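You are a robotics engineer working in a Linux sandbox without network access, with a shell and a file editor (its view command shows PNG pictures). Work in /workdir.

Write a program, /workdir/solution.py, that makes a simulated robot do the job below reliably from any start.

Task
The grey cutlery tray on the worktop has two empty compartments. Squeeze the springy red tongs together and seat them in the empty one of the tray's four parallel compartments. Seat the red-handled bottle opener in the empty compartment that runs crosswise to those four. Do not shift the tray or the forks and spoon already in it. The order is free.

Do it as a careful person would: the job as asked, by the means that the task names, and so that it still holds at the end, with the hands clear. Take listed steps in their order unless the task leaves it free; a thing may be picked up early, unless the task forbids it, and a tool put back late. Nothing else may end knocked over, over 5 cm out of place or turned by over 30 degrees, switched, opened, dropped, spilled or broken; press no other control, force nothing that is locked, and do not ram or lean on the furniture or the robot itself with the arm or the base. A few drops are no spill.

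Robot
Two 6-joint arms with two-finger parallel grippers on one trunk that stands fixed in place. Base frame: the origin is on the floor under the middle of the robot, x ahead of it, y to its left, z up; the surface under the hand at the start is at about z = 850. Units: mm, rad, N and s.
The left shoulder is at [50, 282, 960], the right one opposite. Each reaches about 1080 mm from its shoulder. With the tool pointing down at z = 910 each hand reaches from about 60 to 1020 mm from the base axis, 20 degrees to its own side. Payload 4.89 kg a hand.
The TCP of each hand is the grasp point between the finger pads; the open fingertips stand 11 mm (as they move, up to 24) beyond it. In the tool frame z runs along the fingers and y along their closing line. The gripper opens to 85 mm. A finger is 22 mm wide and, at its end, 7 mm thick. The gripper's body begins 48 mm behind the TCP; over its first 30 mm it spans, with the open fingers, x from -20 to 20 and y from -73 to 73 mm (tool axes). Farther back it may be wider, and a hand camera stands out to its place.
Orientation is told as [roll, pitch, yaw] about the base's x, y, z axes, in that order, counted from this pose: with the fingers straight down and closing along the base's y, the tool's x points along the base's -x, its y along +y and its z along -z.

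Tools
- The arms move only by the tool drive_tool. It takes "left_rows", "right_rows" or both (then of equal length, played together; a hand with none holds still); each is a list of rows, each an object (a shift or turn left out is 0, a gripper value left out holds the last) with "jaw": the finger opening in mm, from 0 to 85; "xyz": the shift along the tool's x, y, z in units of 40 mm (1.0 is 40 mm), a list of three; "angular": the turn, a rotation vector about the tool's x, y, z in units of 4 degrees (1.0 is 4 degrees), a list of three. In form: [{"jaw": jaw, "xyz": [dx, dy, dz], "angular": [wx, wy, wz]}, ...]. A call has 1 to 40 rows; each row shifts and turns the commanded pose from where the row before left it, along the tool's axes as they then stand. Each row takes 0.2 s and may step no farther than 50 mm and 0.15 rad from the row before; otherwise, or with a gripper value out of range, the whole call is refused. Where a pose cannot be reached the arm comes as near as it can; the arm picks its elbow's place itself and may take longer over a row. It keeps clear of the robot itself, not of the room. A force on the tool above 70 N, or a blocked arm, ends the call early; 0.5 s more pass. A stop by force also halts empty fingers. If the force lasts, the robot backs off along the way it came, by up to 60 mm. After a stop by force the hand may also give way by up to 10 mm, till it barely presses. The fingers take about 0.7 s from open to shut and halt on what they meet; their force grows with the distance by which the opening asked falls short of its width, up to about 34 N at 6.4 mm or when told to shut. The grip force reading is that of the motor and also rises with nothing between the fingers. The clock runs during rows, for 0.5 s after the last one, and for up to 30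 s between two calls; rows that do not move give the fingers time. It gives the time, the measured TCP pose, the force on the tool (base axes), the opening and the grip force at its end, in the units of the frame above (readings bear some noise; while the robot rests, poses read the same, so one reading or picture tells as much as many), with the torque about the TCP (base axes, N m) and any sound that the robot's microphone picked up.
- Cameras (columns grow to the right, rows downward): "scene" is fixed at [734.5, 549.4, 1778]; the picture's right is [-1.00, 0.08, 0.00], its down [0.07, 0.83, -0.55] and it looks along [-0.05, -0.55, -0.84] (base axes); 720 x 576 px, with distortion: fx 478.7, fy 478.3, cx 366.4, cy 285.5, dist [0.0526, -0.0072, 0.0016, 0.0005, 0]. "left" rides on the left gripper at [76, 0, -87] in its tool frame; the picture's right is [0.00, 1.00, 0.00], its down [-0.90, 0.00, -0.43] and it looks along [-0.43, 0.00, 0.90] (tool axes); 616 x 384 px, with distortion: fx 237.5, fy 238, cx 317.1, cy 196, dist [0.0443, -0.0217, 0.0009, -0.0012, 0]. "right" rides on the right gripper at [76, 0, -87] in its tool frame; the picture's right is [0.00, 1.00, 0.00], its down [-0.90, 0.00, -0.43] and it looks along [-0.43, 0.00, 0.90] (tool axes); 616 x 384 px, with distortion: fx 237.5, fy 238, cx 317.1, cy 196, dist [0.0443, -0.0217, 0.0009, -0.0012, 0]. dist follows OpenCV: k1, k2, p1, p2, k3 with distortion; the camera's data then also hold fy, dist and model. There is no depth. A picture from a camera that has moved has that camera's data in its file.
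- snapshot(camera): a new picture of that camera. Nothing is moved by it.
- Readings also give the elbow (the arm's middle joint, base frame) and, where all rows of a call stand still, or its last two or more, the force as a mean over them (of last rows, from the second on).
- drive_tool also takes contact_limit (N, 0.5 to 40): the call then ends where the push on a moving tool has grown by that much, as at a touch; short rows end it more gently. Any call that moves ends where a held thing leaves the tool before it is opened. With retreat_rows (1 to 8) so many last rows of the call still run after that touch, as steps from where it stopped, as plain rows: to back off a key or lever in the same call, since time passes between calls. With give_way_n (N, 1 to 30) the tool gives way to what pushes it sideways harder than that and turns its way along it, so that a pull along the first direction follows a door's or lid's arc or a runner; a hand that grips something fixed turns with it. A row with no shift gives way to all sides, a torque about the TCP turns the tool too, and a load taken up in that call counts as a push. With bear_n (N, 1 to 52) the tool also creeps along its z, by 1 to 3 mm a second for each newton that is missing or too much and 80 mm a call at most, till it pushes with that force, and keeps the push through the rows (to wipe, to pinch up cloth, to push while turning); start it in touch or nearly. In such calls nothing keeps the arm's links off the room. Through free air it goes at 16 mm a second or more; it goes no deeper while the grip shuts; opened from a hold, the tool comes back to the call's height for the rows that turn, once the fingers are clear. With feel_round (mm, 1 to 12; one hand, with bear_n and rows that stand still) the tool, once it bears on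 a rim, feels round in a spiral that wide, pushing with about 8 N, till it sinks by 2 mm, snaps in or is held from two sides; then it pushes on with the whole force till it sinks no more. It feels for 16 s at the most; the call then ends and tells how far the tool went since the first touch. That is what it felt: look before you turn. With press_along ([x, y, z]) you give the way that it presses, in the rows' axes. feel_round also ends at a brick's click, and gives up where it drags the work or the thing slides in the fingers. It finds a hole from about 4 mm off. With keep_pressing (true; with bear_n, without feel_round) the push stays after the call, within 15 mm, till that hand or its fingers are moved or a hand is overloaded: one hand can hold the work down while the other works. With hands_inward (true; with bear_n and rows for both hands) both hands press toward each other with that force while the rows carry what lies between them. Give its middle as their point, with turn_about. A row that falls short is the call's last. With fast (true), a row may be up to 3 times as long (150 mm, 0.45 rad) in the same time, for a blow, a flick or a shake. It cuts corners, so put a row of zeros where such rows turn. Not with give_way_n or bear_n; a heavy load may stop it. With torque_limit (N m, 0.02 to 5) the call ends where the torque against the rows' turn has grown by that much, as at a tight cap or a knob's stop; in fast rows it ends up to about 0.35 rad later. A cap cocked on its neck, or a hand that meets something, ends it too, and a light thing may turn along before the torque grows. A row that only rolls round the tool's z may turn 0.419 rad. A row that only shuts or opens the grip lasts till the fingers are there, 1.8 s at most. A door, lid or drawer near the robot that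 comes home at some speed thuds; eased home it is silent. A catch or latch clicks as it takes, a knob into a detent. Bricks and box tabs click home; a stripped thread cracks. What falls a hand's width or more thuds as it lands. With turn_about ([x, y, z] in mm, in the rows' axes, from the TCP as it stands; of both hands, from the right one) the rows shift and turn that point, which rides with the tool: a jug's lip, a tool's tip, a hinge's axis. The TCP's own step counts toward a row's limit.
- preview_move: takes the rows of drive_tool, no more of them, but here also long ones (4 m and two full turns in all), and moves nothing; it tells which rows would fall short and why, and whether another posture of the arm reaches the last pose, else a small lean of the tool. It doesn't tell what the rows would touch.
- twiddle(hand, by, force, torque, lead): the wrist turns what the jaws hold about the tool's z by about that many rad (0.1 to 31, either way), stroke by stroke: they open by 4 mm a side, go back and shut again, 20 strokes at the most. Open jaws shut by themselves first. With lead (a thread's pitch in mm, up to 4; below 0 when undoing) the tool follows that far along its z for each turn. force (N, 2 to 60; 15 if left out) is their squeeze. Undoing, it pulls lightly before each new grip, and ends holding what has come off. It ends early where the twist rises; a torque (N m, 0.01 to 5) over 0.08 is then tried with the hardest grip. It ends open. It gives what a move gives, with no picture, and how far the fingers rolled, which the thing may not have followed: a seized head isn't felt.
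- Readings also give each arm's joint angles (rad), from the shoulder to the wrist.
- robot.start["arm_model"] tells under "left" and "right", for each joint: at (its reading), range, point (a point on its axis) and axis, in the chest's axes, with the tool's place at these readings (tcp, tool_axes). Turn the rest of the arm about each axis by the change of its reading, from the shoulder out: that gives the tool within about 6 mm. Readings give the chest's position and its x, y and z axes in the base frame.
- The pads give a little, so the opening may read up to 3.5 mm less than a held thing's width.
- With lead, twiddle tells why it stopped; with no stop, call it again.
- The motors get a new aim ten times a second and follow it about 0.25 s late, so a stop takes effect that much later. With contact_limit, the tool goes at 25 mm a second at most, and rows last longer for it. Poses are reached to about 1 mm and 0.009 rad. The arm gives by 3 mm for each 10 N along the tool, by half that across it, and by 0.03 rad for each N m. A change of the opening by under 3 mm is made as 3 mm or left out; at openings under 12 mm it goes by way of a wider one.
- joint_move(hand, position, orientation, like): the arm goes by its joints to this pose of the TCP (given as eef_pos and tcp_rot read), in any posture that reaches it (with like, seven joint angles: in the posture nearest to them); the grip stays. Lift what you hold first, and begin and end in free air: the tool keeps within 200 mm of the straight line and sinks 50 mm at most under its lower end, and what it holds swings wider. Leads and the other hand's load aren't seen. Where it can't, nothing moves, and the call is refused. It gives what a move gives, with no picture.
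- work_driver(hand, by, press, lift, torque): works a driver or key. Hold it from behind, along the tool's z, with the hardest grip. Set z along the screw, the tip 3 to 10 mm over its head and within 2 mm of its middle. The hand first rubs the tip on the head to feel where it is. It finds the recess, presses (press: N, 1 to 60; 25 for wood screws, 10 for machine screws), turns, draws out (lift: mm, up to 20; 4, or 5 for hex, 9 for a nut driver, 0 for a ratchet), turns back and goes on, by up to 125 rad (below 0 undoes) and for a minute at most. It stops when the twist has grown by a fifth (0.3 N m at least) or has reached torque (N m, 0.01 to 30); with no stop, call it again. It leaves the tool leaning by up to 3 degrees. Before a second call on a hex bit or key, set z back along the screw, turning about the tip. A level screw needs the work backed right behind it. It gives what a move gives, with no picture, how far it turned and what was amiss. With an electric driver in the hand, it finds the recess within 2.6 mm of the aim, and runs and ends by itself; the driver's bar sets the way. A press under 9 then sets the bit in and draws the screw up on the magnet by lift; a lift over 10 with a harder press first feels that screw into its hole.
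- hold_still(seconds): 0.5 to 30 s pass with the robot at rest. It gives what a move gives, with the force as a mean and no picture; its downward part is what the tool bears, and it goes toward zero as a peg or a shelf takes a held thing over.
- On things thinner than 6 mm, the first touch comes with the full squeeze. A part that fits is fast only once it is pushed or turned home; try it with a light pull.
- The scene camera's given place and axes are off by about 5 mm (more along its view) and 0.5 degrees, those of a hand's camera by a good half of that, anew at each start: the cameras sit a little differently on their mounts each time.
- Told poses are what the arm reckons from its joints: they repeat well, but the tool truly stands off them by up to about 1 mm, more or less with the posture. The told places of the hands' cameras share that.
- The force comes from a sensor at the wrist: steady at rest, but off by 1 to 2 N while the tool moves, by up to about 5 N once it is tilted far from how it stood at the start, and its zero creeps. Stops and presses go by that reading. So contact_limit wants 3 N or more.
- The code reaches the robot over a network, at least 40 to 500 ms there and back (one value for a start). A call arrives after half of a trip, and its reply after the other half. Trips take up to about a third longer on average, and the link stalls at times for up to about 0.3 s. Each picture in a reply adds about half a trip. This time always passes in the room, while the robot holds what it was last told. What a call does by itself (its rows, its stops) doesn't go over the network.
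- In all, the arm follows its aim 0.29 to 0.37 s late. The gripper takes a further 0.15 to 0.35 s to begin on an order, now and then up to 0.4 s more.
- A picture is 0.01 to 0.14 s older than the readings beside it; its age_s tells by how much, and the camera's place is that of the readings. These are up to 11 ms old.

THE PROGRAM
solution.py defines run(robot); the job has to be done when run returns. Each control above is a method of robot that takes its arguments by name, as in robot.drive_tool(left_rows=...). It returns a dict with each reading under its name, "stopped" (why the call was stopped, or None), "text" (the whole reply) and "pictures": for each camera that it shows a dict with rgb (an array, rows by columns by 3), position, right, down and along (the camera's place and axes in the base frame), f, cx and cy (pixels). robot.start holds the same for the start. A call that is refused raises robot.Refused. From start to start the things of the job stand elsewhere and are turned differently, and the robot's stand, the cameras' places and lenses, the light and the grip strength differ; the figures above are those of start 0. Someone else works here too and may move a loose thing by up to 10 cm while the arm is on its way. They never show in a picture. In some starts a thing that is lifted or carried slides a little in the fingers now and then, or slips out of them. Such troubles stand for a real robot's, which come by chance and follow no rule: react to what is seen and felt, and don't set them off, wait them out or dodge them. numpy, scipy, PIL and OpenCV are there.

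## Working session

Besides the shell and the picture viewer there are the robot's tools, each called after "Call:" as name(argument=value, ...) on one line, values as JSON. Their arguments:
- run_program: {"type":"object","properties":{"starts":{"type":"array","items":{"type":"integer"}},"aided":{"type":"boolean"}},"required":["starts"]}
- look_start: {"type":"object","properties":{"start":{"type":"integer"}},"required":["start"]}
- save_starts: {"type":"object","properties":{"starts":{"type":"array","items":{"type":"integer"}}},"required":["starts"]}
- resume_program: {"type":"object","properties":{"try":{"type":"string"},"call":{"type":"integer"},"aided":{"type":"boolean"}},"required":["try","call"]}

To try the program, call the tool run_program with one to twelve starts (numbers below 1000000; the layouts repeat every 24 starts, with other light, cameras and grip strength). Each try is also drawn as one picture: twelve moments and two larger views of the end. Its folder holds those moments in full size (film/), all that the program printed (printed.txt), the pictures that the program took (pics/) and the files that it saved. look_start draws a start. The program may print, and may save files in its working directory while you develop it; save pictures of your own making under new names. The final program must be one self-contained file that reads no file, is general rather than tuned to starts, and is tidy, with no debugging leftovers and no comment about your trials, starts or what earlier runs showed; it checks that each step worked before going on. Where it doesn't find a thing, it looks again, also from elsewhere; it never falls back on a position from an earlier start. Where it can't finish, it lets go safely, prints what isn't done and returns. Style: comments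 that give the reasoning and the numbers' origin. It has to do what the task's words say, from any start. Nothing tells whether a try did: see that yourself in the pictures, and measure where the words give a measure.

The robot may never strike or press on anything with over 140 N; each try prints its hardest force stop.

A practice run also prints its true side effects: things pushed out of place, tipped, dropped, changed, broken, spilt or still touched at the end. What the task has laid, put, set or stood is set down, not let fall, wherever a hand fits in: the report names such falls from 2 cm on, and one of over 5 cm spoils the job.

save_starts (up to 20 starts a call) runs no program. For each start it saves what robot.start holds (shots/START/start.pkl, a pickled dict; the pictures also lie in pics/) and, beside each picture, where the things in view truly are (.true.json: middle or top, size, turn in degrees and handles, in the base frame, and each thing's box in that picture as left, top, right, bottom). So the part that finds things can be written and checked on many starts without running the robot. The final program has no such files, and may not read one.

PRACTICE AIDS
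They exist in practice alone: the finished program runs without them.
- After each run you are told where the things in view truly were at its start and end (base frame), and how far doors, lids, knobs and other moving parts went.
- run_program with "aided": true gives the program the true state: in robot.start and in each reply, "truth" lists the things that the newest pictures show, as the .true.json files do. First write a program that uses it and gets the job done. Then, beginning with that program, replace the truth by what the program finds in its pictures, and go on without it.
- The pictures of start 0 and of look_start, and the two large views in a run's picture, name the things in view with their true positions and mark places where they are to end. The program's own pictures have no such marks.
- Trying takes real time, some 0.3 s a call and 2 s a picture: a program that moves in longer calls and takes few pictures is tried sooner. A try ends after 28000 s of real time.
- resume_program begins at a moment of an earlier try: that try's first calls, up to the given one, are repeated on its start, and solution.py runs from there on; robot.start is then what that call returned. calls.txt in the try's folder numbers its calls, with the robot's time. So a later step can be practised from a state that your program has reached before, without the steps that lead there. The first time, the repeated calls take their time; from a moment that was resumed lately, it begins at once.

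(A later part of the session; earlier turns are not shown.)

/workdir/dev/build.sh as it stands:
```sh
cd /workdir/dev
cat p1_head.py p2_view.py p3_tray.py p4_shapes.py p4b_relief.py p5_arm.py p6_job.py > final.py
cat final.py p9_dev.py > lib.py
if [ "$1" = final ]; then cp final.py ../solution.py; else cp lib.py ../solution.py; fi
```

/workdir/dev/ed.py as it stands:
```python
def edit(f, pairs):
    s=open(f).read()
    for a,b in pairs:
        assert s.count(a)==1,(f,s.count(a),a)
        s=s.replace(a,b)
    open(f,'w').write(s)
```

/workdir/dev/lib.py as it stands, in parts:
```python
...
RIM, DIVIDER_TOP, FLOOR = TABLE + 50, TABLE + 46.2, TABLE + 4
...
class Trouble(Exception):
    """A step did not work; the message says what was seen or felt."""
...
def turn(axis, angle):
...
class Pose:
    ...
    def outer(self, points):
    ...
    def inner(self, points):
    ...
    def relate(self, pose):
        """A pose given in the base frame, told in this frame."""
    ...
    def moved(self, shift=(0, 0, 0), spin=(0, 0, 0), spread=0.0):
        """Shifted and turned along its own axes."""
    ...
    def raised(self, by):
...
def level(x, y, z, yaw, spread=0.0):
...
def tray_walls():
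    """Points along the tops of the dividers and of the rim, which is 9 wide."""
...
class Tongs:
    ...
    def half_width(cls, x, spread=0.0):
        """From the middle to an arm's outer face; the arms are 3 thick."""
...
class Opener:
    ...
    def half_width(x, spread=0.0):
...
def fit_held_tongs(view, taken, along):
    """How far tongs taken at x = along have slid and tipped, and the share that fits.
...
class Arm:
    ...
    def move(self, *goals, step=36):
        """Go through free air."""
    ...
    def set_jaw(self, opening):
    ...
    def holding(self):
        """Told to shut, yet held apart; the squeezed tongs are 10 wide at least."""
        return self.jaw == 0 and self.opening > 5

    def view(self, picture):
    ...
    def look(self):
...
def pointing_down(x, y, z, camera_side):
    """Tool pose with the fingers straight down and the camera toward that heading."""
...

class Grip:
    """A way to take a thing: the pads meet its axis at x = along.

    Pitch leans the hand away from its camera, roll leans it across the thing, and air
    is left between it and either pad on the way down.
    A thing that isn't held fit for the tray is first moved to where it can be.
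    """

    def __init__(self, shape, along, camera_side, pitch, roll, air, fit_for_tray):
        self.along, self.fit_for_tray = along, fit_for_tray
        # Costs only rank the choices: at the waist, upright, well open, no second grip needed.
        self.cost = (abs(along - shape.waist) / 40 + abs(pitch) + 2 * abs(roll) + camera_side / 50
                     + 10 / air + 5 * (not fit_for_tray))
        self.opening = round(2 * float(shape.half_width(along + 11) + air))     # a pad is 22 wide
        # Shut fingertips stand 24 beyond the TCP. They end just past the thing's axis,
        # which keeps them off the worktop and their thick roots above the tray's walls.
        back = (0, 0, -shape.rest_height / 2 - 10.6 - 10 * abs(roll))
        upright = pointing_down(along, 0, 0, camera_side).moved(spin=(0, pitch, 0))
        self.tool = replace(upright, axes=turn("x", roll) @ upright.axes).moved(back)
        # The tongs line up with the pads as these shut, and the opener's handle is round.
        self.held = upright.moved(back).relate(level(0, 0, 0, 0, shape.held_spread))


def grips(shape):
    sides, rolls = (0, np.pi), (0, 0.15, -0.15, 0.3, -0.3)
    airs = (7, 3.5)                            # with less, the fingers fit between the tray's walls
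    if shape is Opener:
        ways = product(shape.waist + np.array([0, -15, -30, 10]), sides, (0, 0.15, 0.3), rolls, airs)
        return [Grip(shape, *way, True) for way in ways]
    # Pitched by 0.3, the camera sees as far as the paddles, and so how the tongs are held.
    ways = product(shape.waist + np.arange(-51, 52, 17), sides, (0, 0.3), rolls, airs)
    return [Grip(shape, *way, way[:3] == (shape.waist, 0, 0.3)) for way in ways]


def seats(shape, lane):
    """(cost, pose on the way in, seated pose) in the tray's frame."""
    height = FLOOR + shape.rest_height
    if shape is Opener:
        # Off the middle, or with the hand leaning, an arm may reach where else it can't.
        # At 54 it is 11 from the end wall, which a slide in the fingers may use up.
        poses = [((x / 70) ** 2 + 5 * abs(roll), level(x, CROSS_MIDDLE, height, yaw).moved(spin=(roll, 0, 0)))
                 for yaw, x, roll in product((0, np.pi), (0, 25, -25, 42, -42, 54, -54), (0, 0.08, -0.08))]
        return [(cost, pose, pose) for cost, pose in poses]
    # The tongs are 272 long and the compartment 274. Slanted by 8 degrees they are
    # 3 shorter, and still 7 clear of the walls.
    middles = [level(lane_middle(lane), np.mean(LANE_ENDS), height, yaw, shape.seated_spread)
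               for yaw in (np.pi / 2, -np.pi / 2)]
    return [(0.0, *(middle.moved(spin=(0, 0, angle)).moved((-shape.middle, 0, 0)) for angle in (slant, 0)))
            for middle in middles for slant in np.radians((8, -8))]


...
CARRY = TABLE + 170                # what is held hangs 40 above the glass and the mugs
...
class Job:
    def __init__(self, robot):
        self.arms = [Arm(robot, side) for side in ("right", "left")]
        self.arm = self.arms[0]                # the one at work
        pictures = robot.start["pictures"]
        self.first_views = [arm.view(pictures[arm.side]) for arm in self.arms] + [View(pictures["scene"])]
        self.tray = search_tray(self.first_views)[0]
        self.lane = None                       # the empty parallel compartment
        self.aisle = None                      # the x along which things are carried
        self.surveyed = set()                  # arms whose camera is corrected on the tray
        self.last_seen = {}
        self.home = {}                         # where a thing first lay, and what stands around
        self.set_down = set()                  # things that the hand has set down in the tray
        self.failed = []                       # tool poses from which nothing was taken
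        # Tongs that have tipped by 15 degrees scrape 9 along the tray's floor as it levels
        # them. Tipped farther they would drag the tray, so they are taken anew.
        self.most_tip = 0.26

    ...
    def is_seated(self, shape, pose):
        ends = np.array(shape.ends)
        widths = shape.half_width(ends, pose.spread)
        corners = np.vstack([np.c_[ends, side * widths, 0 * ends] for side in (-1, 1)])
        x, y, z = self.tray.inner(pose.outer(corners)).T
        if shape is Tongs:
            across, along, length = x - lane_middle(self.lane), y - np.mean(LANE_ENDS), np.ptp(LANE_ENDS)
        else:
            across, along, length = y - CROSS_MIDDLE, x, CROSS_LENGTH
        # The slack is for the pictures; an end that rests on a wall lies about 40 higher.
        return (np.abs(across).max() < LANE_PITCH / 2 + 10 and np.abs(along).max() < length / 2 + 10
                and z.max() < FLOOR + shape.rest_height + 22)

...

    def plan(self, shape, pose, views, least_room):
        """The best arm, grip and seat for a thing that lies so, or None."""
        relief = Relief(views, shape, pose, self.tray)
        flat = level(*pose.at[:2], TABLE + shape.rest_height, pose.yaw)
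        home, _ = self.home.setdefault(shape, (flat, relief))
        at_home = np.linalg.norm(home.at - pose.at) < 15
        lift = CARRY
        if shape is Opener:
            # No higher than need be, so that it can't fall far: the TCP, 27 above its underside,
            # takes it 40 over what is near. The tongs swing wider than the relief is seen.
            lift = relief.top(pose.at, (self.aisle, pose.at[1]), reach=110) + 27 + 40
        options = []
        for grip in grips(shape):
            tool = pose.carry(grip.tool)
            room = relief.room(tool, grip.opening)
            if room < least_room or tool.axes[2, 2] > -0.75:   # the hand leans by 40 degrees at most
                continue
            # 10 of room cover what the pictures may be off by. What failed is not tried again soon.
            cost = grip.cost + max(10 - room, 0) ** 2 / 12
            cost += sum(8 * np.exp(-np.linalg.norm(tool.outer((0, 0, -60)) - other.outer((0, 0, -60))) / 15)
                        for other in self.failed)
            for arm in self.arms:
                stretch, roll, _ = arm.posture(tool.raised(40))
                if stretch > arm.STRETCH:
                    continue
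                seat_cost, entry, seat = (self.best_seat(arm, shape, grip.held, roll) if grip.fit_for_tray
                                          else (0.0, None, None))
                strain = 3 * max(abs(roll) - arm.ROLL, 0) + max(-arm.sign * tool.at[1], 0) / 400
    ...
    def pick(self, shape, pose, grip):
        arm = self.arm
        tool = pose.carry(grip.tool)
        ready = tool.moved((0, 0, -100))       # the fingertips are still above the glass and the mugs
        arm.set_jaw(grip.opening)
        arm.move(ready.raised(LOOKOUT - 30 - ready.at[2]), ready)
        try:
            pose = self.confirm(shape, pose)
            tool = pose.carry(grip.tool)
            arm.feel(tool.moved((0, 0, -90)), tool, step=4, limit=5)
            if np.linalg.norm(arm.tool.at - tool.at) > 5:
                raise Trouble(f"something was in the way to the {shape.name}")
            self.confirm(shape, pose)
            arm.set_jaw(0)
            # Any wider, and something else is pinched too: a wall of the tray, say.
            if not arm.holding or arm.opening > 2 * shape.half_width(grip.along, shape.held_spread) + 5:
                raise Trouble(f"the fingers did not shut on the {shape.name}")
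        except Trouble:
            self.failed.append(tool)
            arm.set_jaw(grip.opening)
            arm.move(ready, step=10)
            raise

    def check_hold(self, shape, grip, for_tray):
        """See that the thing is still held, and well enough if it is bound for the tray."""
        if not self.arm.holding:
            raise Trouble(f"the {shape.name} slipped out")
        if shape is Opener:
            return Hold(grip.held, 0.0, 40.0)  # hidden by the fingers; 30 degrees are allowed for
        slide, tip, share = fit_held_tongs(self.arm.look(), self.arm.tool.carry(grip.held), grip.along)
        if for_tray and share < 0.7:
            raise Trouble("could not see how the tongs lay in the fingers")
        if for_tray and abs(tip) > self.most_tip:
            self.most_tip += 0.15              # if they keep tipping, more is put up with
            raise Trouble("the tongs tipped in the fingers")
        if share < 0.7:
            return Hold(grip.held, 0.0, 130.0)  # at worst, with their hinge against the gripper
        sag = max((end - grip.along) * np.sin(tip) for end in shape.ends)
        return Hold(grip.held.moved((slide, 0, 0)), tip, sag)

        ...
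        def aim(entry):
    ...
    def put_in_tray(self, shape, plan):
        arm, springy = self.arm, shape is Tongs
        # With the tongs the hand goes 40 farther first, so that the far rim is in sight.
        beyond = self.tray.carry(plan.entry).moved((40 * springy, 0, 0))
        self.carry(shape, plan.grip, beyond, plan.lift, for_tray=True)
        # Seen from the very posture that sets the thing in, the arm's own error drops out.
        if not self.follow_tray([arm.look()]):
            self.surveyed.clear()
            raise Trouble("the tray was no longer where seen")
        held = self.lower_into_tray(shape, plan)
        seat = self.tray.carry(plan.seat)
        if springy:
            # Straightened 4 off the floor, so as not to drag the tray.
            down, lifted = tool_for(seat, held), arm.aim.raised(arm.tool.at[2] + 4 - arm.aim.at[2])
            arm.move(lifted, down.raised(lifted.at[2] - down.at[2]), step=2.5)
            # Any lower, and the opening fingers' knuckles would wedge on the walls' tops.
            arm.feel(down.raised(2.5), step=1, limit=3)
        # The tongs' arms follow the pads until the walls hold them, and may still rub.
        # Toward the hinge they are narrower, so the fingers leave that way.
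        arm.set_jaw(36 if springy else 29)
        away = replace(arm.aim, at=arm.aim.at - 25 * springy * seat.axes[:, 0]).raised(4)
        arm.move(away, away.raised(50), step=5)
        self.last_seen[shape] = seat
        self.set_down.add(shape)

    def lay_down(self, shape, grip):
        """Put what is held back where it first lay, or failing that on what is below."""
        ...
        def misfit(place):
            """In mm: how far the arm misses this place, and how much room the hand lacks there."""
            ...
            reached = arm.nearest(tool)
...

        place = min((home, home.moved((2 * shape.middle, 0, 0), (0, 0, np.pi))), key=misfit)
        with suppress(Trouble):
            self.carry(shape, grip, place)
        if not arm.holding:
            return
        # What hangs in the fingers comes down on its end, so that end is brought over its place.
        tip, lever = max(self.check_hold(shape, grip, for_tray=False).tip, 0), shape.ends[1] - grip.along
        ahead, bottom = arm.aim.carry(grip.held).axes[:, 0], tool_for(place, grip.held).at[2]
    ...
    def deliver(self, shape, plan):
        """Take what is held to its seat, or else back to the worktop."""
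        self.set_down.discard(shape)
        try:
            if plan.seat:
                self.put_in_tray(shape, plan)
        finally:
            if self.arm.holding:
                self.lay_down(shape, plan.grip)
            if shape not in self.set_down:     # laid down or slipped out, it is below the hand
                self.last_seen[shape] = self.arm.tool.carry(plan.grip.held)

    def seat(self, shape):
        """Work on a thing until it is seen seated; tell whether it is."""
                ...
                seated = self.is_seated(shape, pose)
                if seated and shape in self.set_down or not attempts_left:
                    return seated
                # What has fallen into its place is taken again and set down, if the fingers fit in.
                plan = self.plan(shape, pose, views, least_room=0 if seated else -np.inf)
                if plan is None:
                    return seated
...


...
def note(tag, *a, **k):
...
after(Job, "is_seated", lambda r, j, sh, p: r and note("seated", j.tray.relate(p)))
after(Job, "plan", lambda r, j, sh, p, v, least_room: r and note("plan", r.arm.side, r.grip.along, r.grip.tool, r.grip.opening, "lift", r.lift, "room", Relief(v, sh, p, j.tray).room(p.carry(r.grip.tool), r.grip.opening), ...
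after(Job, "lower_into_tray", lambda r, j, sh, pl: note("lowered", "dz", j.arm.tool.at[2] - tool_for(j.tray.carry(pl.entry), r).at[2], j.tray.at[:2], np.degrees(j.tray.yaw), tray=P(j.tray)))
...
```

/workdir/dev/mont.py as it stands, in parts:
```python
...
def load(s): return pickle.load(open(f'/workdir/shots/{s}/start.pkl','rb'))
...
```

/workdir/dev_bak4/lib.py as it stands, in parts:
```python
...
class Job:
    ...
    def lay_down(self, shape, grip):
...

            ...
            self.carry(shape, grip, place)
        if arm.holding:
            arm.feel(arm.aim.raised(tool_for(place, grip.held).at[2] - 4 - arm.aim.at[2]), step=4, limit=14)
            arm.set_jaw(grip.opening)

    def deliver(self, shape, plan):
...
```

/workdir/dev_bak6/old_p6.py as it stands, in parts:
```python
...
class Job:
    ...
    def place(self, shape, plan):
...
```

```bash
cd /workdir/dev; rm -rf ../dev_bak6; cp -r . ../dev_bak6; python3 - <<'E'
from ed import edit
s=open('p6_job.py').read()
a=s.index('class Grip:'); b=s.index('def seats(')
s=s[:a]+'''class Grip:
    """A way to take a thing: the pads meet it at x = along.

    With aside (1 or -1) they take only that arm of the tongs. Pitch leans the hand away
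    from its camera, roll leans it across the thing, and air is left beside either pad.
    """

    def __init__(self, shape, along, aside, camera_side, pitch, roll, air):
        self.along, self.aside = along, aside
        # The tongs go into the tray only from a grip in which the camera sees as far as their
        # paddles, and so how they are held. From any other they are first laid down anew.
        self.fit_for_tray = shape is Opener or (along, aside, camera_side, pitch) == (shape.waist, 0, 0, 0.3)
        # Costs only rank the choices: at the waist, upright, well open, no second grip needed.
        self.cost = (abs(along - shape.waist) / 40 + abs(aside) + camera_side / 50 + abs(pitch)
                     + 2 * abs(roll) + 10 / air + 5 * (not self.fit_for_tray))
        # A pad is 22 wide. An arm of the tongs is 3 thick and runs out at 0.113 rad.
        spread = 0.0 if aside else shape.held_spread
        self.width = 3.0 if aside else 2 * shape.half_width(along, spread)
        self.opening = round(2 * air + (3.0 if aside else 2 * float(shape.half_width(along + 11))))
        upright = pointing_down(along, aside * (shape.half_width(along) - 1.5), 0, camera_side + 0.113 * aside)
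        upright = upright.moved(spin=(0, pitch, 0))
        # Shut fingertips stand 24 beyond the TCP. They end just past the thing's axis,
        # which keeps them off the worktop and their thick roots above the tray's walls.
        back = (0, 0, -shape.rest_height / 2 - 10.6 - 10 * abs(roll))
        self.tool = replace(upright, axes=turn("x", roll) @ upright.axes).moved(back)
        # The tongs line up with the pads as these shut, and the opener's handle is round.
        self.held = upright.moved(back).relate(level(0, 0, 0, 0, spread))


def grips(shape):
    if shape is Opener:
        spots, pitches = product((0, -15, -30, 10), (0,)), (0, 0.15, 0.3)
    else:
        # From the waist outward there is room for a finger between the arms.
        spots, pitches = [*product(range(-51, 52, 17), (0,)), *product((0, 25, 50), (1, -1))], (0, 0.3)
    # With the lesser air, the fingers fit between the tray's walls.
    ways = product(spots, (0, np.pi), pitches, (0, 0.15, -0.15, 0.3, -0.3), (7, 3.5))
    return [Grip(shape, shape.waist + shift, aside, *way) for (shift, aside), *way in ways]


'''+s[b:]
open('p6_job.py','w').write(s)
edit('p6_job.py',[
('''        self.set_down = set()                  # things that the hand has set down in the tray
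''','''        self.dropped = set()                   # things that have just slipped out
'''),
('''    def plan(self, shape, pose, views, least_room):
''','''    def plan(self, shape, pose, views):
'''),
('''        options = []
        for grip in grips(shape):
            tool = pose.carry(grip.tool)
            room = relief.room(tool, grip.opening)
            if room < least_room or tool.axes[2, 2] > -0.75:   # the hand leans by 40 degrees at most
                continue
            # 10 of room cover what the pictures may be off by. What failed is not tried again soon.
            cost = grip.cost + max(10 - room, 0) ** 2 / 12
''','''        # Squeezed while a wall of the tray stands between their arms, the tongs would take it along.
        x, y, z = pose.inner(self.tray.outer(tray_walls())).T
        between = (x > shape.waist) & (x < shape.ends[1] - 5) & (np.abs(y) < shape.half_width(x) - 12)
        astride = shape is Tongs and (z[between] > -shape.rest_height - 5).any()
        options = []
        for grip in grips(shape):
            tool = pose.carry(grip.tool)
            if astride and not grip.aside or tool.axes[2, 2] > -0.75:      # leaning over 40 degrees
                continue
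            # 10 of room cover what the pictures may be off by. What failed is not tried again soon.
            cost = grip.cost + max(10 - relief.room(tool, grip.opening), 0) ** 2 / 12
'''),
('''arm.opening > 2 * shape.half_width(grip.along, shape.held_spread) + 5:''','''arm.opening > grip.width + 5:'''),
('''        slide, tip, share = fit_held_tongs(self.arm.look(), self.arm.tool.carry(grip.held), grip.along)
''','''        slide, tip, share = fit_held_tongs(self.arm.look(), self.arm.tool.carry(grip.held), grip.along)
'''),
('''        if share < 0.7:
            return Hold''','''        if share < 0.7 or grip.aside:
            return Hold'''),
('''        self.last_seen[shape] = seat
        self.set_down.add(shape)
''','''        self.last_seen[shape] = seat
'''),
('''            if shape is Tongs:
                arm.set_jaw(20) ''','''            if shape is Tongs and not grip.aside:
                arm.set_jaw(20) '''),
('''        self.set_down.discard(shape)
        try:
''','''        try:
'''),
('''            if self.arm.holding:
                self.lay_down(shape, plan.grip)
            if shape not in self.set_down:     # laid down or slipped out, it is below the hand
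                self.last_seen[shape] = self.arm.tool.carry(plan.grip.held)
''','''            if self.arm.jaw == 0:              # not let go of in the tray
                self.lay_down(shape, plan.grip)
                self.last_seen[shape] = self.arm.tool.carry(plan.grip.held)
'''),
('''        if not arm.holding:
            return
''','''        if not arm.holding:
            self.dropped.add(shape)
            return
'''),
('''        with suppress(Trouble):
            self.carry(shape, grip, place)
''','''        if arm.holding:
            with suppress(Trouble):
                self.carry(shape, grip, place)
'''),
('''                if seated and shape in self.set_down or not attempts_left:
                    return seated
                # What has fallen into its place is taken again and set down, if the fingers fit in.
                plan = self.plan(shape, pose, views, least_room=0 if seated else -np.inf)
''','''                if seated and shape not in self.dropped or not attempts_left:
                    return seated
                # What has fallen into its place gets one try at being taken again and set down.
                self.dropped.discard(shape)
                if seated:
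                    pose = pose.raised(max(FLOOR + shape.rest_height - pose.at[2], 0))
                plan = self.plan(shape, pose, views)
'''),
])
edit('p5_arm.py',[('''        """Told to shut, yet held apart; the squeezed tongs are 10 wide at least."""
        return self.jaw == 0 and self.opening > 5
''','''        """Told to shut, yet held apart; the thinnest thing held, an arm of the tongs, is 3."""
        return self.jaw == 0 and self.opening > 1
''')])
edit('p9_dev.py',[('lambda r, j, sh, p, v, least_room: r and note("plan", r.arm.side, r.grip.along,','lambda r, j, sh, p, v: r and note("plan", r.arm.side, r.grip.along, r.grip.aside,')])
E
cat > r3.py <<'E'

_carry, DONE = Job.carry, set(SKIP) if "SKIP" in globals() else set()
def carry(self, shape, grip, place, lift=CARRY, for_tray=False):
    if shape in DONE:
        return _carry(self, shape, grip, place, lift, for_tray)
    DONE.add(shape)
    arm = self.arm
    rng = np.random.default_rng(int(abs(arm.aim.at[0] * 1000)) % 9973)
    _carry(self, shape, grip, place.moved((rng.uniform(-90, -20), rng.uniform(-70, 70), 0), (0, 0, rng.uniform(-.1, .1))), lift, for_tray)
    arm.move(arm.aim.raised(-rng.uniform(0, 60)))
    note("DROP", arm.tool.at)
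    arm.set_jaw(70)
    arm.set_jaw(0)
    raise Trouble("test drop")
Job.carry = carry
def _run(robot):
    job = Job(robot)
    print(job.seat(Tongs))
E
sh build.sh; python3 -c "
from lib import *
import time
t=time.time();print(len(grips(Tongs)),len(grips(Opener)),sum(g.fit_for_tray for g in grips(Tongs)),time.time()-t)"; cat lib.py r3.py > ../solution.py; grep -h "jaw 0 0\.\|jaw 0 -" ../runs/0[23]*/notes.txt | awk '{print $5}' | sort | uniq -c
```

```text
520 240 10 0.08567595481872559
     12 0.00
```

Call:
run_program(starts=[0,1,2,5], aided=true)

```text
start 0: the program ran to its end; ended at 383 s after 147 calls; force stops 0; side effects: none; picture: runs/039_start0/film.png
truly, at the start (base frame, mm): tongs middle [622.0, -396.0, 865.0], turned 111.0 degrees; cutlery tray top [825.0, 62.0, 854.0], turned 79.0 degrees; bottle opener middle [625.0, 356.0, 862.0], turned -98.0 degrees; cutlery tray top [638.0, -6.0, 854.0], turned 79.0 degrees; cereal bowl middle [810.0, 270.0, 884.0], turned -90.0 degrees; sponge middle [780.0, 430.0, 866.0]; fork middle [779.0, -123.0, 865.0], turned 169.0 degrees; fork middle [795.0, -155.0, 865.0], turned 169.0 degrees; fork middle [779.0, -82.0, 865.0], turned 169.0 degrees; tumbler middle [765.0, -340.0, 896.0], turned -90.0 degrees; cutlery tray middle [773.0, -32.0, 875.0], turned 79.0 degrees; fork middle [819.0, -62.0, 865.0], turned 169.0 degrees; spoon middle [823.0, -8.0, 863.0], turned 171.0 degrees; dish brush middle [935.0, 290.0, 870.0], turned -87.0 degrees
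truly, at the end (base frame, mm): tongs middle [826.0, 71.0, 869.0], turned -14.0 degrees; cutlery tray top [825.0, 62.0, 854.0], turned 79.0 degrees; bottle opener middle [625.0, 356.0, 862.0], turned -98.0 degrees; cutlery tray top [638.0, -6.0, 854.0], turned 79.0 degrees; cutlery tray middle [773.0, -32.0, 875.0], turned 79.0 degrees; spoon middle [824.0, -8.0, 863.0], turned 171.0 degrees; fork middle [819.0, -61.0, 865.0], turned 169.0 degrees; fork middle [779.0, -82.0, 865.0], turned 169.0 degrees; fork middle [779.0, -123.0, 865.0], turned 169.0 degrees; fork middle [795.0, -155.0, 865.0], turned 169.0 degrees; cereal bowl middle [810.0, 270.0, 884.0], turned -90.0 degrees; teapot lid middle [1090.0, -14.0, 979.0], turned -82.0 degrees; dish brush middle [935.0, 290.0, 870.0], turned -87.0 degrees; sponge middle [780.0, 430.0, 866.0]; teapot middle [1090.0, -10.0, 909.0], turned -82.0 degrees; teaspoon middle [1025.0, 220.0, 857.0], turned -86.0 degrees
truly, parts that move: toaster cancel button slides from 0 (shut) to 2 (open) mm: -0 at the start, -0 to -0 on the way, -0 at the end; toaster browning dial turns from 0 (shut) to 250 (open) degrees: 100 at the start, 100 to 100 on the way, 100 at the end; toaster lever slides from 0 (shut) to 76 (open) mm: -0 at the start, -0 to -0 on the way, -0 at the end; kettle lid turns from 0 (shut) to 82 (open) degrees: -0 at the start, -0 to -0 on the way, -0 at the end; kettle switch turns from 0 (shut) to 14 (open) degrees: 0 at the start, 0 to 0 on the way, 0 at the end; top right drawer slides from 0 (shut) to 400 (open) mm: 0 at the start, 0 to 0 on the way, 0 at the end
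Looking again: test drop.
Looking again: the tongs no longer lay where seen.
Looking again: the right arm was stopped: it fell short.
True

start 1: the program ran to its end; ended at 339 s after 125 calls; force stops 0; side effects: none; picture: runs/039_start1/film.png
truly, at the start (base frame, mm): tongs middle [698.0, -251.0, 865.0], turned 0.0 degrees; cutlery tray top [649.0, 65.0, 854.0], turned 87.0 degrees; bottle opener middle [547.0, 262.0, 862.0], turned -102.0 degrees; cutlery tray top [472.0, -27.0, 854.0], turned 87.0 degrees; cereal bowl middle [760.0, 220.0, 884.0], turned -90.0 degrees; sponge middle [730.0, 380.0, 866.0]; fork middle [628.0, -124.0, 865.0], turned 177.0 degrees; fork middle [648.0, -154.0, 865.0], turned 177.0 degrees; fork middle [622.0, -84.0, 865.0], turned 177.0 degrees; cutlery tray middle [610.0, -35.0, 875.0], turned 87.0 degrees; fork middle [660.0, -58.0, 865.0], turned 177.0 degrees; spoon middle [657.0, -5.0, 863.0], turned 179.0 degrees; dish brush middle [885.0, 240.0, 870.0], turned -87.0 degrees; tumbler middle [715.0, -390.0, 896.0], turned -90.0 degrees; sink plug middle [860.0, 430.0, 863.0], turned -90.0 degrees; top left drawer middle [642.0, 278.0, 689.0], slid to 0.0 (shut 0.0, open 400.0)
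truly, at the end (base frame, mm): tongs middle [652.0, 79.0, 869.0], turned -7.0 degrees; cutlery tray top [651.0, 69.0, 854.0], turned 86.0 degrees; bottle opener middle [547.0, 262.0, 862.0], turned -102.0 degrees; cutlery tray top [474.0, -22.0, 854.0], turned 86.0 degrees; spoon middle [659.0, 2.0, 863.0], turned 178.0 degrees; cutlery tray middle [611.0, -31.0, 875.0], turned 86.0 degrees; fork middle [661.0, -54.0, 865.0], turned 176.0 degrees; fork middle [623.0, -80.0, 865.0], turned 176.0 degrees; cereal bowl middle [760.0, 220.0, 884.0], turned -90.0 degrees; fork middle [629.0, -120.0, 865.0], turned 176.0 degrees; fork middle [649.0, -150.0, 865.0], turned 176.0 degrees; sponge middle [730.0, 380.0, 866.0]; slice of bread middle [709.0, 610.0, 863.0]; side plate middle [710.0, 610.0, 860.0], turned -90.0 degrees; dish brush middle [885.0, 240.0, 870.0], turned -87.0 degrees; teaspoon middle [975.0, 170.0, 857.0], turned -86.0 degrees
truly, parts that move: top left drawer slides from 0 (shut) to 400 (open) mm: 0 at the start, 0 to 0 on the way, 0 at the end; toaster lever slides from 0 (shut) to 76 (open) mm: -0 at the start, -0 to -0 on the way, -0 at the end; toaster cancel button slides from 0 (shut) to 2 (open) mm: -0 at the start, -0 to -0 on the way, -0 at the end; toaster browning dial turns from 0 (shut) to 250 (open) degrees: 100 at the start, 100 to 100 on the way, 100 at the end; dial turns from 0 (shut) to 355 (open) degrees: 0 at the start, 0 to 0 on the way, 0 at the end
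Looking again: test drop.
Looking again: the left arm was stopped: it fell short.
True

start 2: the program ran to its end; ended at 254 s after 103 calls; force stops 0; side effects: none; picture: runs/039_start2/film.png
truly, at the start (base frame, mm): tongs middle [453.0, -273.0, 865.0], turned -146.0 degrees; cutlery tray top [627.0, -122.0, 854.0], turned -90.0 degrees; bottle opener middle [520.0, 408.0, 862.0], turned 14.0 degrees; cutlery tray top [798.0, -20.0, 854.0], turned -90.0 degrees; tumbler middle [665.0, -340.0, 896.0], turned -90.0 degrees; toaster cancel button middle [775.0, -340.0, 888.0], slid to -0.0 (shut 0.0, open 2.0); toaster browning dial middle [771.0, -400.0, 888.0], turned to 100.0 degrees (shut 0.0, open 250.0); toaster lever middle [881.0, -370.0, 976.0], slid to -0.0 (shut 0.0, open 76.0); cereal bowl middle [710.0, 270.0, 884.0], turned -90.0 degrees; mug middle [675.0, -510.0, 897.0], turned -110.0 degrees; fork middle [615.0, 96.0, 865.0], turned 0.0 degrees; toaster middle [912.0, -370.0, 945.0], turned -90.0 degrees; fork middle [637.0, 68.0, 865.0], turned 0.0 degrees; sponge middle [680.0, 430.0, 866.0]; fork middle [645.0, 28.0, 865.0], turned 0.0 degrees; dish brush middle [835.0, 290.0, 870.0], turned -87.0 degrees
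truly, at the end (base frame, mm): tongs middle [627.0, -133.0, 869.0], turned 177.0 degrees; cutlery tray top [627.0, -122.0, 854.0], turned -90.0 degrees; bottle opener middle [520.0, 408.0, 862.0], turned 14.0 degrees; cutlery tray top [798.0, -20.0, 854.0], turned -90.0 degrees; spoon middle [615.0, -53.0, 863.0], turned 2.0 degrees; cutlery tray middle [660.0, -20.0, 875.0], turned -90.0 degrees; fork middle [609.0, 0.0, 865.0], turned 0.0 degrees; fork middle [645.0, 28.0, 865.0], turned 0.0 degrees; fork middle [637.0, 68.0, 865.0], turned 0.0 degrees; tumbler middle [665.0, -340.0, 896.0], turned -90.0 degrees; sponge middle [680.0, 430.0, 866.0]; fork middle [615.0, 96.0, 865.0], turned 0.0 degrees; toaster lever middle [881.0, -370.0, 976.0], slid to -0.0 (shut 0.0, open 76.0); slice of bread middle [659.0, 660.0, 863.0]; side plate middle [660.0, 660.0, 860.0], turned -90.0 degrees; toaster browning dial middle [771.0, -400.0, 888.0], turned to 100.0 degrees (shut 0.0, open 250.0)
truly, parts that move: toaster cancel button slides from 0 (shut) to 2 (open) mm: -0 at the start, -0 to -0 on the way, -0 at the end; toaster browning dial turns from 0 (shut) to 250 (open) degrees: 100 at the start, 100 to 100 on the way, 100 at the end; toaster lever slides from 0 (shut) to 76 (open) mm: -0 at the start, -0 to -0 on the way, -0 at the end; top right drawer slides from 0 (shut) to 400 (open) mm: 0 at the start, 0 to 0 on the way, 0 at the end
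Looking again: test drop.
Looking again: the tongs no longer lay where seen.
True

start 5: the program ran to its end; ended at 190 s after 79 calls; force stops 0; side effects: none; picture: runs/039_start5/film.png
truly, at the start (base frame, mm): tongs middle [545.0, -383.0, 865.0], turned -84.0 degrees; cutlery tray top [606.0, 60.0, 854.0], turned 85.0 degrees; bottle opener middle [548.0, 397.0, 862.0], turned -124.0 degrees; cutlery tray top [427.0, -27.0, 854.0], turned 85.0 degrees; fork middle [579.0, -129.0, 865.0], turned 175.0 degrees; fork middle [598.0, -159.0, 865.0], turned 175.0 degrees; fork middle [575.0, -88.0, 865.0], turned 175.0 degrees; fork middle [613.0, -64.0, 865.0], turned 175.0 degrees; cutlery tray middle [564.0, -39.0, 875.0], turned 85.0 degrees; spoon middle [612.0, -10.0, 863.0], turned 177.0 degrees; tumbler middle [715.0, -340.0, 896.0], turned -90.0 degrees; cereal bowl middle [760.0, 270.0, 884.0], turned -90.0 degrees; toaster cancel button middle [825.0, -340.0, 888.0], slid to -0.0 (shut 0.0, open 2.0); sponge middle [730.0, 430.0, 866.0]; toaster browning dial middle [821.0, -400.0, 888.0], turned to 100.0 degrees (shut 0.0, open 250.0)
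truly, at the end (base frame, mm): tongs middle [605.0, 50.0, 871.0], turned -5.0 degrees; cutlery tray top [607.0, 60.0, 854.0], turned 85.0 degrees; bottle opener middle [548.0, 397.0, 862.0], turned -124.0 degrees; cutlery tray top [427.0, -27.0, 854.0], turned 85.0 degrees; spoon middle [612.0, -10.0, 863.0], turned 177.0 degrees; cutlery tray middle [565.0, -39.0, 875.0], turned 85.0 degrees; fork middle [614.0, -63.0, 865.0], turned 175.0 degrees; fork middle [575.0, -88.0, 865.0], turned 175.0 degrees; fork middle [580.0, -129.0, 865.0], turned 175.0 degrees; fork middle [599.0, -159.0, 865.0], turned 175.0 degrees; sponge middle [730.0, 430.0, 866.0]; cereal bowl middle [760.0, 270.0, 884.0], turned -90.0 degrees; slice of bread middle [709.0, 660.0, 863.0]; side plate middle [710.0, 660.0, 860.0], turned -90.0 degrees; dish brush middle [885.0, 290.0, 870.0], turned -87.0 degrees
truly, parts that move: toaster cancel button slides from 0 (shut) to 2 (open) mm: -0 at the start, -0 to -0 on the way, -0 at the end; toaster browning dial turns from 0 (shut) to 250 (open) degrees: 100 at the start, 100 to 100 on the way, 100 at the end; toaster lever slides from 0 (shut) to 76 (open) mm: -0 at the start, -0 to -0 on the way, -0 at the end; top left drawer slides from 0 (shut) to 400 (open) mm: 0 at the start, 0 to 0 on the way, 0 at the end
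Looking again: the right arm was stopped: stopped in row 5 (right hand): the held thing left the tool; the commanded pose is now the measured one.
Looking again: the right arm was stopped: stopped in row 6 (right hand): the held thing left the tool; the commanded pose is now the measured one.
True
```

```bash
cd /workdir; for s in 0 1 2 5; do echo "== $s"; grep -v " tray \| survey\|confirm \[" runs/039_start$s/notes.txt | awk '/DROP|left the tool|held t/{p=1} p' | cut -c1-140 | head -24; done
```

```text
== 0
26 t69 DROP [751.4 89.1 1006.0]
28 t74 jaw 0 0.00 27.00 [-0.3 -0.2 1.1]
28 t74 TROUBLE put_in_tray test drop
28 t74 lay_down 
36 t88 sight ton [634.8 132.6 923.0][-25.7 9.1 -23.7]s-0.002 0.98 T[752.0, 94.0, 897.0] -24.0 27
36 t88 plan left 98.00 -1 [98.0 -17.4 18.1][180.0 0.0 -6.5] 17 lift 1020.00 room 16.03 None
45 t116 jaw 17 16.80 0.10 [-0.6 0.0 0.5]
50 t130 jaw 0 4.00 29.80 [-1.5 0.1 0.9]
52 t131 held -30.00 74.50 -1.30 T[752.0, 94.0, 986.0] -24.0 27
54 t135 held -30.00 74.50 -1.30 T[671.0, 91.0, 1131.0] -40.0 1
56 t139 held -30.00 74.50 -1.29 T[536.0, -262.0, 1132.0] -68.0 1
59 t160 stop 5 [495.1 -247.4 883.6] stopped in row 13 (left hand): the force [-0.3 1.2 1.4]
60 t162 jaw 17 16.80 0.10 [-0.300 0.000 0.400]
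60 t162 lay_down 
68 t181 sight ton [475.1 -149.9 865.0][0.0 0.0 -68.1] 0.99 T[535.0, -262.0, 865.0] -68.0 0
68 t181 plan right 98.00 0 [92.7 0.0 17.3][180.0 -17.2 0.0] 54 lift 1020.00 room 35.79 [102.0 93.0 869.0][0.0 0.0 -90.0]s-0.033
73 t203 TROUBLE confirm the tongs no longer lay where seen
82 t220 sight ton [493.4 -212.8 865.0][0.0 0.0 -72.8] 0.98 T[544.0, -329.0, 865.0] -73.0 0
88 t233 sight ton [493.1 -212.3 865.0][0.0 0.0 -72.8] 0.99 T[544.0, -329.0, 865.0] -73.0 0
88 t233 plan right 98.00 0 [91.8 6.0 19.3][162.1 -16.4 5.2] 54 lift 1020.00 room 13.50 [102.0 93.0 869.0][0.0 0.0 -90.0]s-0.033
94 t252 jaw 0 12.80 33.40 [-0.500 0.400 0.300]
96 t254 held 0.75 -0.50 0.99 T[529.0, -334.0, 1002.0] -80.0 18
98 t257 held 1.25 -1.00 0.99 T[655.0, -323.0, 1003.0] -49.0 0
101 t262 held 1.25 -1.50 0.99 T[865.0, 48.0, 1006.0] -26.0 0
== 1
27 t70 DROP [587.0 87.9 984.0]
29 t75 jaw 0 0.00 16.70 [-0.100 0.100 0.000]
29 t75 TROUBLE put_in_tray test drop
29 t75 lay_down 
37 t91 sight ton [459.4 86.0 917.5][17.3 8.4 5.2]s-0.001 0.97 T[582.0, 111.0, 905.0] 5.0 21
37 t91 plan left 98.00 -1 [98.0 -17.4 18.1][180.0 0.0 -6.5] 17 lift 1020.00 room 9.49 None
46 t118 jaw 17 17.30 0.10 [0.100 0.500 0.400]
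52 t137 jaw 0 3.80 17.80 [1.6 0.0 1.7]
54 t139 held -30.00 74.50 -1.25 T[582.0, 112.0, 1008.0] 6.0 19
56 t142 held -30.00 74.50 -1.27 T[591.0, 113.0, 1132.0] 19.0 1
58 t146 held -30.00 74.50 -1.26 T[596.0, -162.0, 1132.0] 0.0 1
61 t165 stop 5 [568.0 -194.1 914.9] stopped in row 3 (left hand): the force  [0.2 0.3 1.7]
62 t166 stop 9 [567.7 -194.0 914.6] stopped in row 4 (left hand): the force  [0.0 -0.1 1.9]
63 t169 jaw 17 16.30 0.10 [-0.4 -2.2 1.5]
63 t169 lay_down 
65 t178 stop None [474.7 470.9 1114.4] it fell short [0.000 -0.100 -0.100]
72 t191 sight ton [473.5 -170.7 918.7][2.7 10.7 -1.0]s-0.000 0.96 T[596.0, -158.0, 893.0] -1.0 11
72 t191 plan right 148.00 -1 [148.0 -29.3 20.2][162.9 -1.9 173.8] 10 lift 1020.00 room 7.83 None
73 t198 jaw 10 10.20 0.00 [0.000 -0.100 -0.200]
78 t212 jaw 0 3.80 17.70 [-0.1 -0.6 0.5]
80 t213 held 0.00 60.00 0.00 T[598.0, -160.0, 1012.0] -1.0 21
82 t222 held 0.00 59.00 0.00 T[598.0, -240.0, 1123.0] -175.0 3
84 t225 held 0.00 59.00 0.00 T[697.0, -279.0, 1122.0] -180.0 3
87 t245 stop 5 [675.6 -241.9 889.4] stopped in row 10 (right hand): the forc [-0.7 0.3 0.8]
== 2
26 t61 DROP [658.1 -89.7 987.7]
28 t66 jaw 0 0.00 27.80 [0.0 -0.7 0.0]
28 t66 TROUBLE put_in_tray test drop
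28 t66 lay_down 
36 t82 sight ton [788.6 -81.1 914.0][-2.6 9.1 -175.6]s-0.000 0.95 T[667.0, -105.0, 890.0] -176.0 9
36 t82 plan right 148.00 1 [148.0 26.0 19.4][171.5 1.0 6.4] 17 lift 1020.00 room 8.20 None
37 t89 jaw 17 17.50 0.00 [0.100 0.000 0.300]
41 t100 TROUBLE confirm the tongs no longer lay where seen
41 t100 jaw 17 17.50 0.10 [-0.3 0.0 0.9]
50 t120 sight ton [788.6 -81.3 914.5][-2.6 9.0 -175.6]s-0.000 0.95 T[667.0, -105.0, 890.0] -176.0 9
50 t120 plan right 98.00 -1 [98.0 -17.4 18.1][180.0 0.0 -6.5] 10 lift 1020.00 room 4.94 None
51 t126 jaw 10 10.30 0.00 [-0.200 -0.200 0.200]
56 t139 jaw 0 4.20 31.60 [-0.500 0.200 0.400]
58 t141 held -5.50 -15.00 -1.56 T[667.0, -105.0, 991.0] -176.0 10
60 t146 held -5.00 -15.00 -1.57 T[536.0, -114.0, 1126.0] -131.0 1
62 t148 held -5.50 -15.00 -1.56 T[453.0, -274.0, 1126.0] -146.0 0
65 t169 stop 5 [458.9 -232.4 890.2] stopped in row 11 (right hand): the forc [0.100 -0.100 0.300]
66 t170 stop 9 [458.7 -232.2 890.1] stopped in row 5 (right hand): the force [-0.8 -0.5 2.9]
67 t172 jaw 10 9.90 0.10 [-0.500 -0.100 0.200]
67 t172 lay_down 
75 t188 sight ton [549.7 -192.5 865.0][0.0 0.0 -146.1] 0.99 T[453.0, -274.0, 865.0] -146.0 0
75 t188 plan right 98.00 0 [92.7 0.0 17.3][180.0 -17.2 0.0] 54 lift 1020.00 room 22.69 [102.0 93.0 869.0][0.0 0.0 -90.0]s-0.033
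81 t209 jaw 0 12.90 34.80 [0.4 -1.2 1.4]
83 t211 held 1.00 -2.00 0.99 T[443.0, -262.0, 1002.0] -154.0 0
== 5
21 t56 TROUBLE put_in_tray the right arm was stopped: stopped in row 5 (right hand): the held thi
21 t56 lay_down 
29 t70 sight ton [516.0 -254.8 865.0][0.0 0.0 -84.2] 0.99 T[544.0, -379.0, 865.0] -84.0 0
29 t70 plan right 98.00 0 [92.7 0.0 17.3][180.0 -17.2 0.0] 54 lift 1020.00 room 77.29 [102.0 93.0 869.0][0.0 0.0 -90.0]s-0.033
35 t94 jaw 0 12.70 44.50 [-0.400 -0.500 0.200]
36 t96 stop None [524.6 -345.7 1021.0] stopped in row 6 (right hand): the held  [0.0 -0.8 -0.1]
36 t96 TROUBLE put_in_tray the right arm was stopped: stopped in row 6 (right hand): the held thi
36 t96 lay_down 
44 t110 sight ton [473.2 -221.6 865.0][0.0 0.0 -100.5] 0.99 T[437.0, -343.0, 865.0] -101.0 180
50 t123 sight ton [473.9 -221.5 865.0][0.0 0.0 -100.6] 0.96 T[437.0, -343.0, 865.0] -101.0 180
50 t123 plan right 98.00 0 [92.7 0.0 17.3][180.0 -17.2 0.0] 54 lift 1020.00 room 79.97 [102.0 93.0 869.0][0.0 0.0 -90.0]s-0.033
56 t141 jaw 0 12.70 45.20 [-1.1 -1.8 3.0]
58 t143 held 1.00 9.00 1.00 T[453.0, -346.0, 995.0] -93.0 169
60 t147 held 1.00 9.00 0.99 T[601.0, -335.0, 1021.0] -37.0 169
63 t151 held 0.75 8.50 0.99 T[647.0, 53.0, 1021.0] -6.0 169
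65 t153 held 1.00 8.50 0.99 T[609.0, 61.0, 957.0] -6.0 169
67 t164 lowered dz 0.21 [563.9 -39.2] 84.98
70 t171 jaw 36 35.60 0.10 [-0.500 -0.200 0.300]
79 t190 sight ton [480.6 74.2 880.1][0.1 1.6 -6.5]s-0.037 0.98 T[605.0, 50.0, 871.0] -5.0 179
79 t190 seated [105.3 94.1 880.1][0.1 1.6 -91.4]s-0.037
```

```bash
cd /workdir; for f in runs/02[0-9]*/notes.txt runs/01[5-9]*/notes.txt; do l=$(grep "sight bot" $f | tail -1 | grep -o "T\[.*"); t=$(echo $l | awk '{print $NF}'); [ -n "$t" ] && [ "$t" -gt 4 ] && echo ${f:5:12} $l $(grep -ho "side effects:[^;]*" $(dirname $f)/*.txt | head -1); done; grep -n "fell short" -B3 runs/039_start0/notes.txt runs/039_start1/notes.txt | cut -c15-170; cd dev; python3 - <<'E'
import pickle
for s,n in ((1,(64,65)),):
    L=pickle.load(open(f'../runs/039_start{s}/log.pkl','rb'))
    for c in L:
        if c[0]=='call' and c[1] in n: print(c[1],c[3]['left_eef_pos'],c[3]['left_tcp_rot'],c[3]['left_joint angles'],c[3]['stopped'],c[3]['text'][:300])
E
```

```text
022_start45/ T[412.0, 48.0, 865.0] 87.0 18
022_start46/ T[492.0, -6.0, 865.0] -126.0 18
023_start0/n T[662.0, 98.0, 861.0] -115.0 161
023_start15/ T[847.0, 36.0, 861.0] 91.0 161
023_start3/n T[462.0, -14.0, 865.0] -81.0 18
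023_start9/n T[801.0, 28.0, 865.0] -90.0 18
017_start5/n T[500.0, 339.0, 857.0] -29.0 161
0/notes.txt-41-98 t257 held 1.25 -1.00 0.99 T[655.0, -323.0, 1003.0] -49.0 0
0/notes.txt-42-100 t262 tray 1 True [773.5 -32.5] 79.08 773.00 -32.00 875.00
0/notes.txt-43-101 t262 held 1.25 -1.50 0.99 T[865.0, 48.0, 1006.0] -26.0 0
0/notes.txt:44:102 t265 stop None [794.4 73.1 968.5] it fell short [-0.500 0.300 0.300]
0/notes.txt:45:102 t265 TROUBLE lower_into_tray the right arm was stopped: it fell short

1/notes.txt-26-62 t166 stop 9 [567.7 -194.0 914.6] stopped in row 4 (left hand): the force  [0.0 -0.1 1.9]
1/notes.txt-27-63 t169 jaw 17 16.30 0.10 [-0.4 -2.2 1.5]
1/notes.txt-28-63 t169 lay_down 
1/notes.txt:29:65 t178 stop None [474.7 470.9 1114.4] it fell short [0.000 -0.100 -0.100]
64 [568.8, -192.3, 1079.9] [-0.002, 0.002, 3.028] [0.709, 0.773, 0.0, 0.651, 1.424, 1.573, -2.545] None t: 171.0
left_eef_pos: [568.8, -192.3, 1079.9]
left_tcp_rot: [-0.002, 0.002, 3.028]
left_contact_force: [0.0, -0.4, -0.5]
left_mean force: [-0.32, 0.05, 0.18]
left_moment: [0.07, 0.01, 0.0]
left_grip_width: 16.6
left_gripper_force: 0.0
left_joint angles: [0.709, 0.773, 0.0, 0.651, 1.424, 1.573, -2.5
65 [474.7, 470.9, 1114.4] [-0.009, 0.007, 0.012] [-0.45, -0.222, 0.0, 1.836, 1.604, 1.567, -0.438] None t: 177.7
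left_eef_pos: [474.7, 470.9, 1114.4]
left_tcp_rot: [-0.009, 0.007, 0.012]
left_contact_force: [0.0, -0.1, -0.1]
left_mean force: [-0.28, 0.32, 0.1]
left_moment: [0.03, -0.01, 0.01]
left_grip_width: 16.6
left_gripper_force: 0.0
left_joint angles: [-0.45, -0.222, 0.0, 1.836, 1.604, 1.567, -0.
```

```bash
cd /workdir/dev; python3 - <<'E'
import pickle
L=pickle.load(open('../runs/039_start0/log.pkl','rb'))
for c in L:
    if c[0]=='call' and 93<=c[1]<=106 and c[2]=='drive_tool': print(c[1],c[3]['t'],c[3]['right_eef_pos'],c[3]['right_tcp_rot'],c[3]['right_joint angles'],(c[3]['stopped'] or '')[:60])
L=pickle.load(open('../runs/039_start1/log.pkl','rb'))
for c in L:
    if c[0]=='call' and 64<=c[1]<=68 and c[2]=='drive_tool': print(c[1],c[3]['t'],c[3]['left_eef_pos'],c[3]['left_tcp_rot'],(c[3]['stopped'] or '')[:60])
E
sed -n 36,62p ../runs/039_start0/notes.txt | cut -c1-150; grep -c "fell short" ../runs/0[23]*/notes.txt | grep -v ":0"
```

```text
94 251.8 [526.8, -297.4, 886.5] [0.309, 0.279, 1.964] [0.143, 0.295, 0.0, 1.916, 1.965, 1.906, -1.735] 
95 253.8 [526.2, -297.6, 1022.4] [0.309, 0.278, 1.964] [0.143, 0.147, 0.0, 1.714, 1.614, 1.906, -1.735] 
97 257.4 [629.1, -298.2, 1023.9] [-0.004, 0.3, 2.407] [0.066, 0.152, 0.0, 1.801, 2.168, 1.782, -2.363] 
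99 262.2 [832.0, 61.0, 1027.0] [-0.009, 0.298, 2.81] [0.464, 1.059, 0.0, 0.333, 1.613, 1.777, -2.37] 
102 264.7 [794.4, 73.1, 968.5] [-0.009, 0.298, 2.81] [0.497, 0.937, 0.0, 0.716, 1.866, 1.784, -2.337] 
103 266.2 [794.5, 73.3, 1019.7] [-0.009, 0.298, 2.81] [0.497, 0.935, 0.0, 0.592, 1.737, 1.784, -2.337] 
105 274.4 [628.0, 73.7, 1022.3] [-0.005, 0.292, -0.403] [0.466, 0.735, 0.0, 0.84, 1.379, 1.353, 0.846] 
64 171.0 [568.8, -192.3, 1079.9] [-0.002, 0.002, 3.028] 
65 177.7 [474.7, 470.9, 1114.4] [-0.009, 0.007, 0.012] 
66 179.1 [480.2, 470.5, 1119.7] [0.0, 0.0, 0.002] 
67 183.2 [480.2, 470.6, 1119.7] [0.0, 0.0, 0.002] 
88 t233 plan right 98.00 0 [91.8 6.0 19.3][162.1 -16.4 5.2] 54 lift 1020.00 room 13.50 [102.0 93.0 869.0][0.0 0.0 -90.0]s-0.033
91 t243 confirm [0.1 -1.3] 0.16
93 t249 confirm [0.396 -0.305] -0.02
94 t252 jaw 0 12.80 33.40 [-0.500 0.400 0.300]
96 t254 held 0.75 -0.50 0.99 T[529.0, -334.0, 1002.0] -80.0 18
98 t257 held 1.25 -1.00 0.99 T[655.0, -323.0, 1003.0] -49.0 0
100 t262 tray 1 True [773.5 -32.5] 79.08 773.00 -32.00 875.00
101 t262 held 1.25 -1.50 0.99 T[865.0, 48.0, 1006.0] -26.0 0
102 t265 stop None [794.4 73.1 968.5] it fell short [-0.500 0.300 0.300]
102 t265 TROUBLE lower_into_tray the right arm was stopped: it fell short
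104 t266 held 1.25 -1.50 0.99 T[828.0, 61.0, 999.0] -26.0 0
106 t274 held 1.00 -1.00 0.99 T[595.0, 90.0, 1001.0] 150.0 1
108 t279 held 1.25 -0.50 0.99 T[636.0, -387.0, 1001.0] 104.0 1
110 t290 stop 5 [647.5 -422.3 886.4] stopped in row 9 (right hand): the force [0.5 0.7 0.9]
111 t293 lay_down 
119 t308 sight ton [681.4 -505.1 865.0][0.0 0.0 111.4] 0.99 T[621.0, -393.0, 865.0] 111.0 0
119 t308 tray 3 True [773.3 -31.2] 79.07 773.00 -32.00 875.00
119 t308 plan right 98.00 0 [92.7 0.0 17.3][180.0 -17.2 0.0] 54 lift 1020.00 room 26.49 [102.0 93.0 869.0][0.0 0.0 -90.0]s-0.033
122 t320 confirm [-0.6 0.4] -0.11
124 t327 confirm [1.0 -0.3] -0.00
125 t330 jaw 0 12.80 33.10 [-0.3 0.8 3.1]
127 t332 held 0.25 -1.00 0.99 T[637.0, -387.0, 1002.0] 104.0 0
129 t340 held 0.00 -1.00 0.99 T[647.0, -448.0, 1004.0] -61.0 1
131 t345 tray 1 True [773.8 -32.5] 79.09 773.00 -32.00 875.00
132 t345 held 0.50 -1.00 0.99 T[862.0, 48.0, 1005.0] -26.0 0
134 t348 held 0.25 -1.50 0.99 T[825.0, 60.0, 942.0] -26.0 0
135 t356 lowered dz 0.21 [773.8 -32.5] 79.09
../runs/024_start102/notes.txt:2
../runs/031_start114/notes.txt:1
../runs/038_start139/notes.txt:1
../runs/039_start0/notes.txt:2
../runs/039_start1/notes.txt:1
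```

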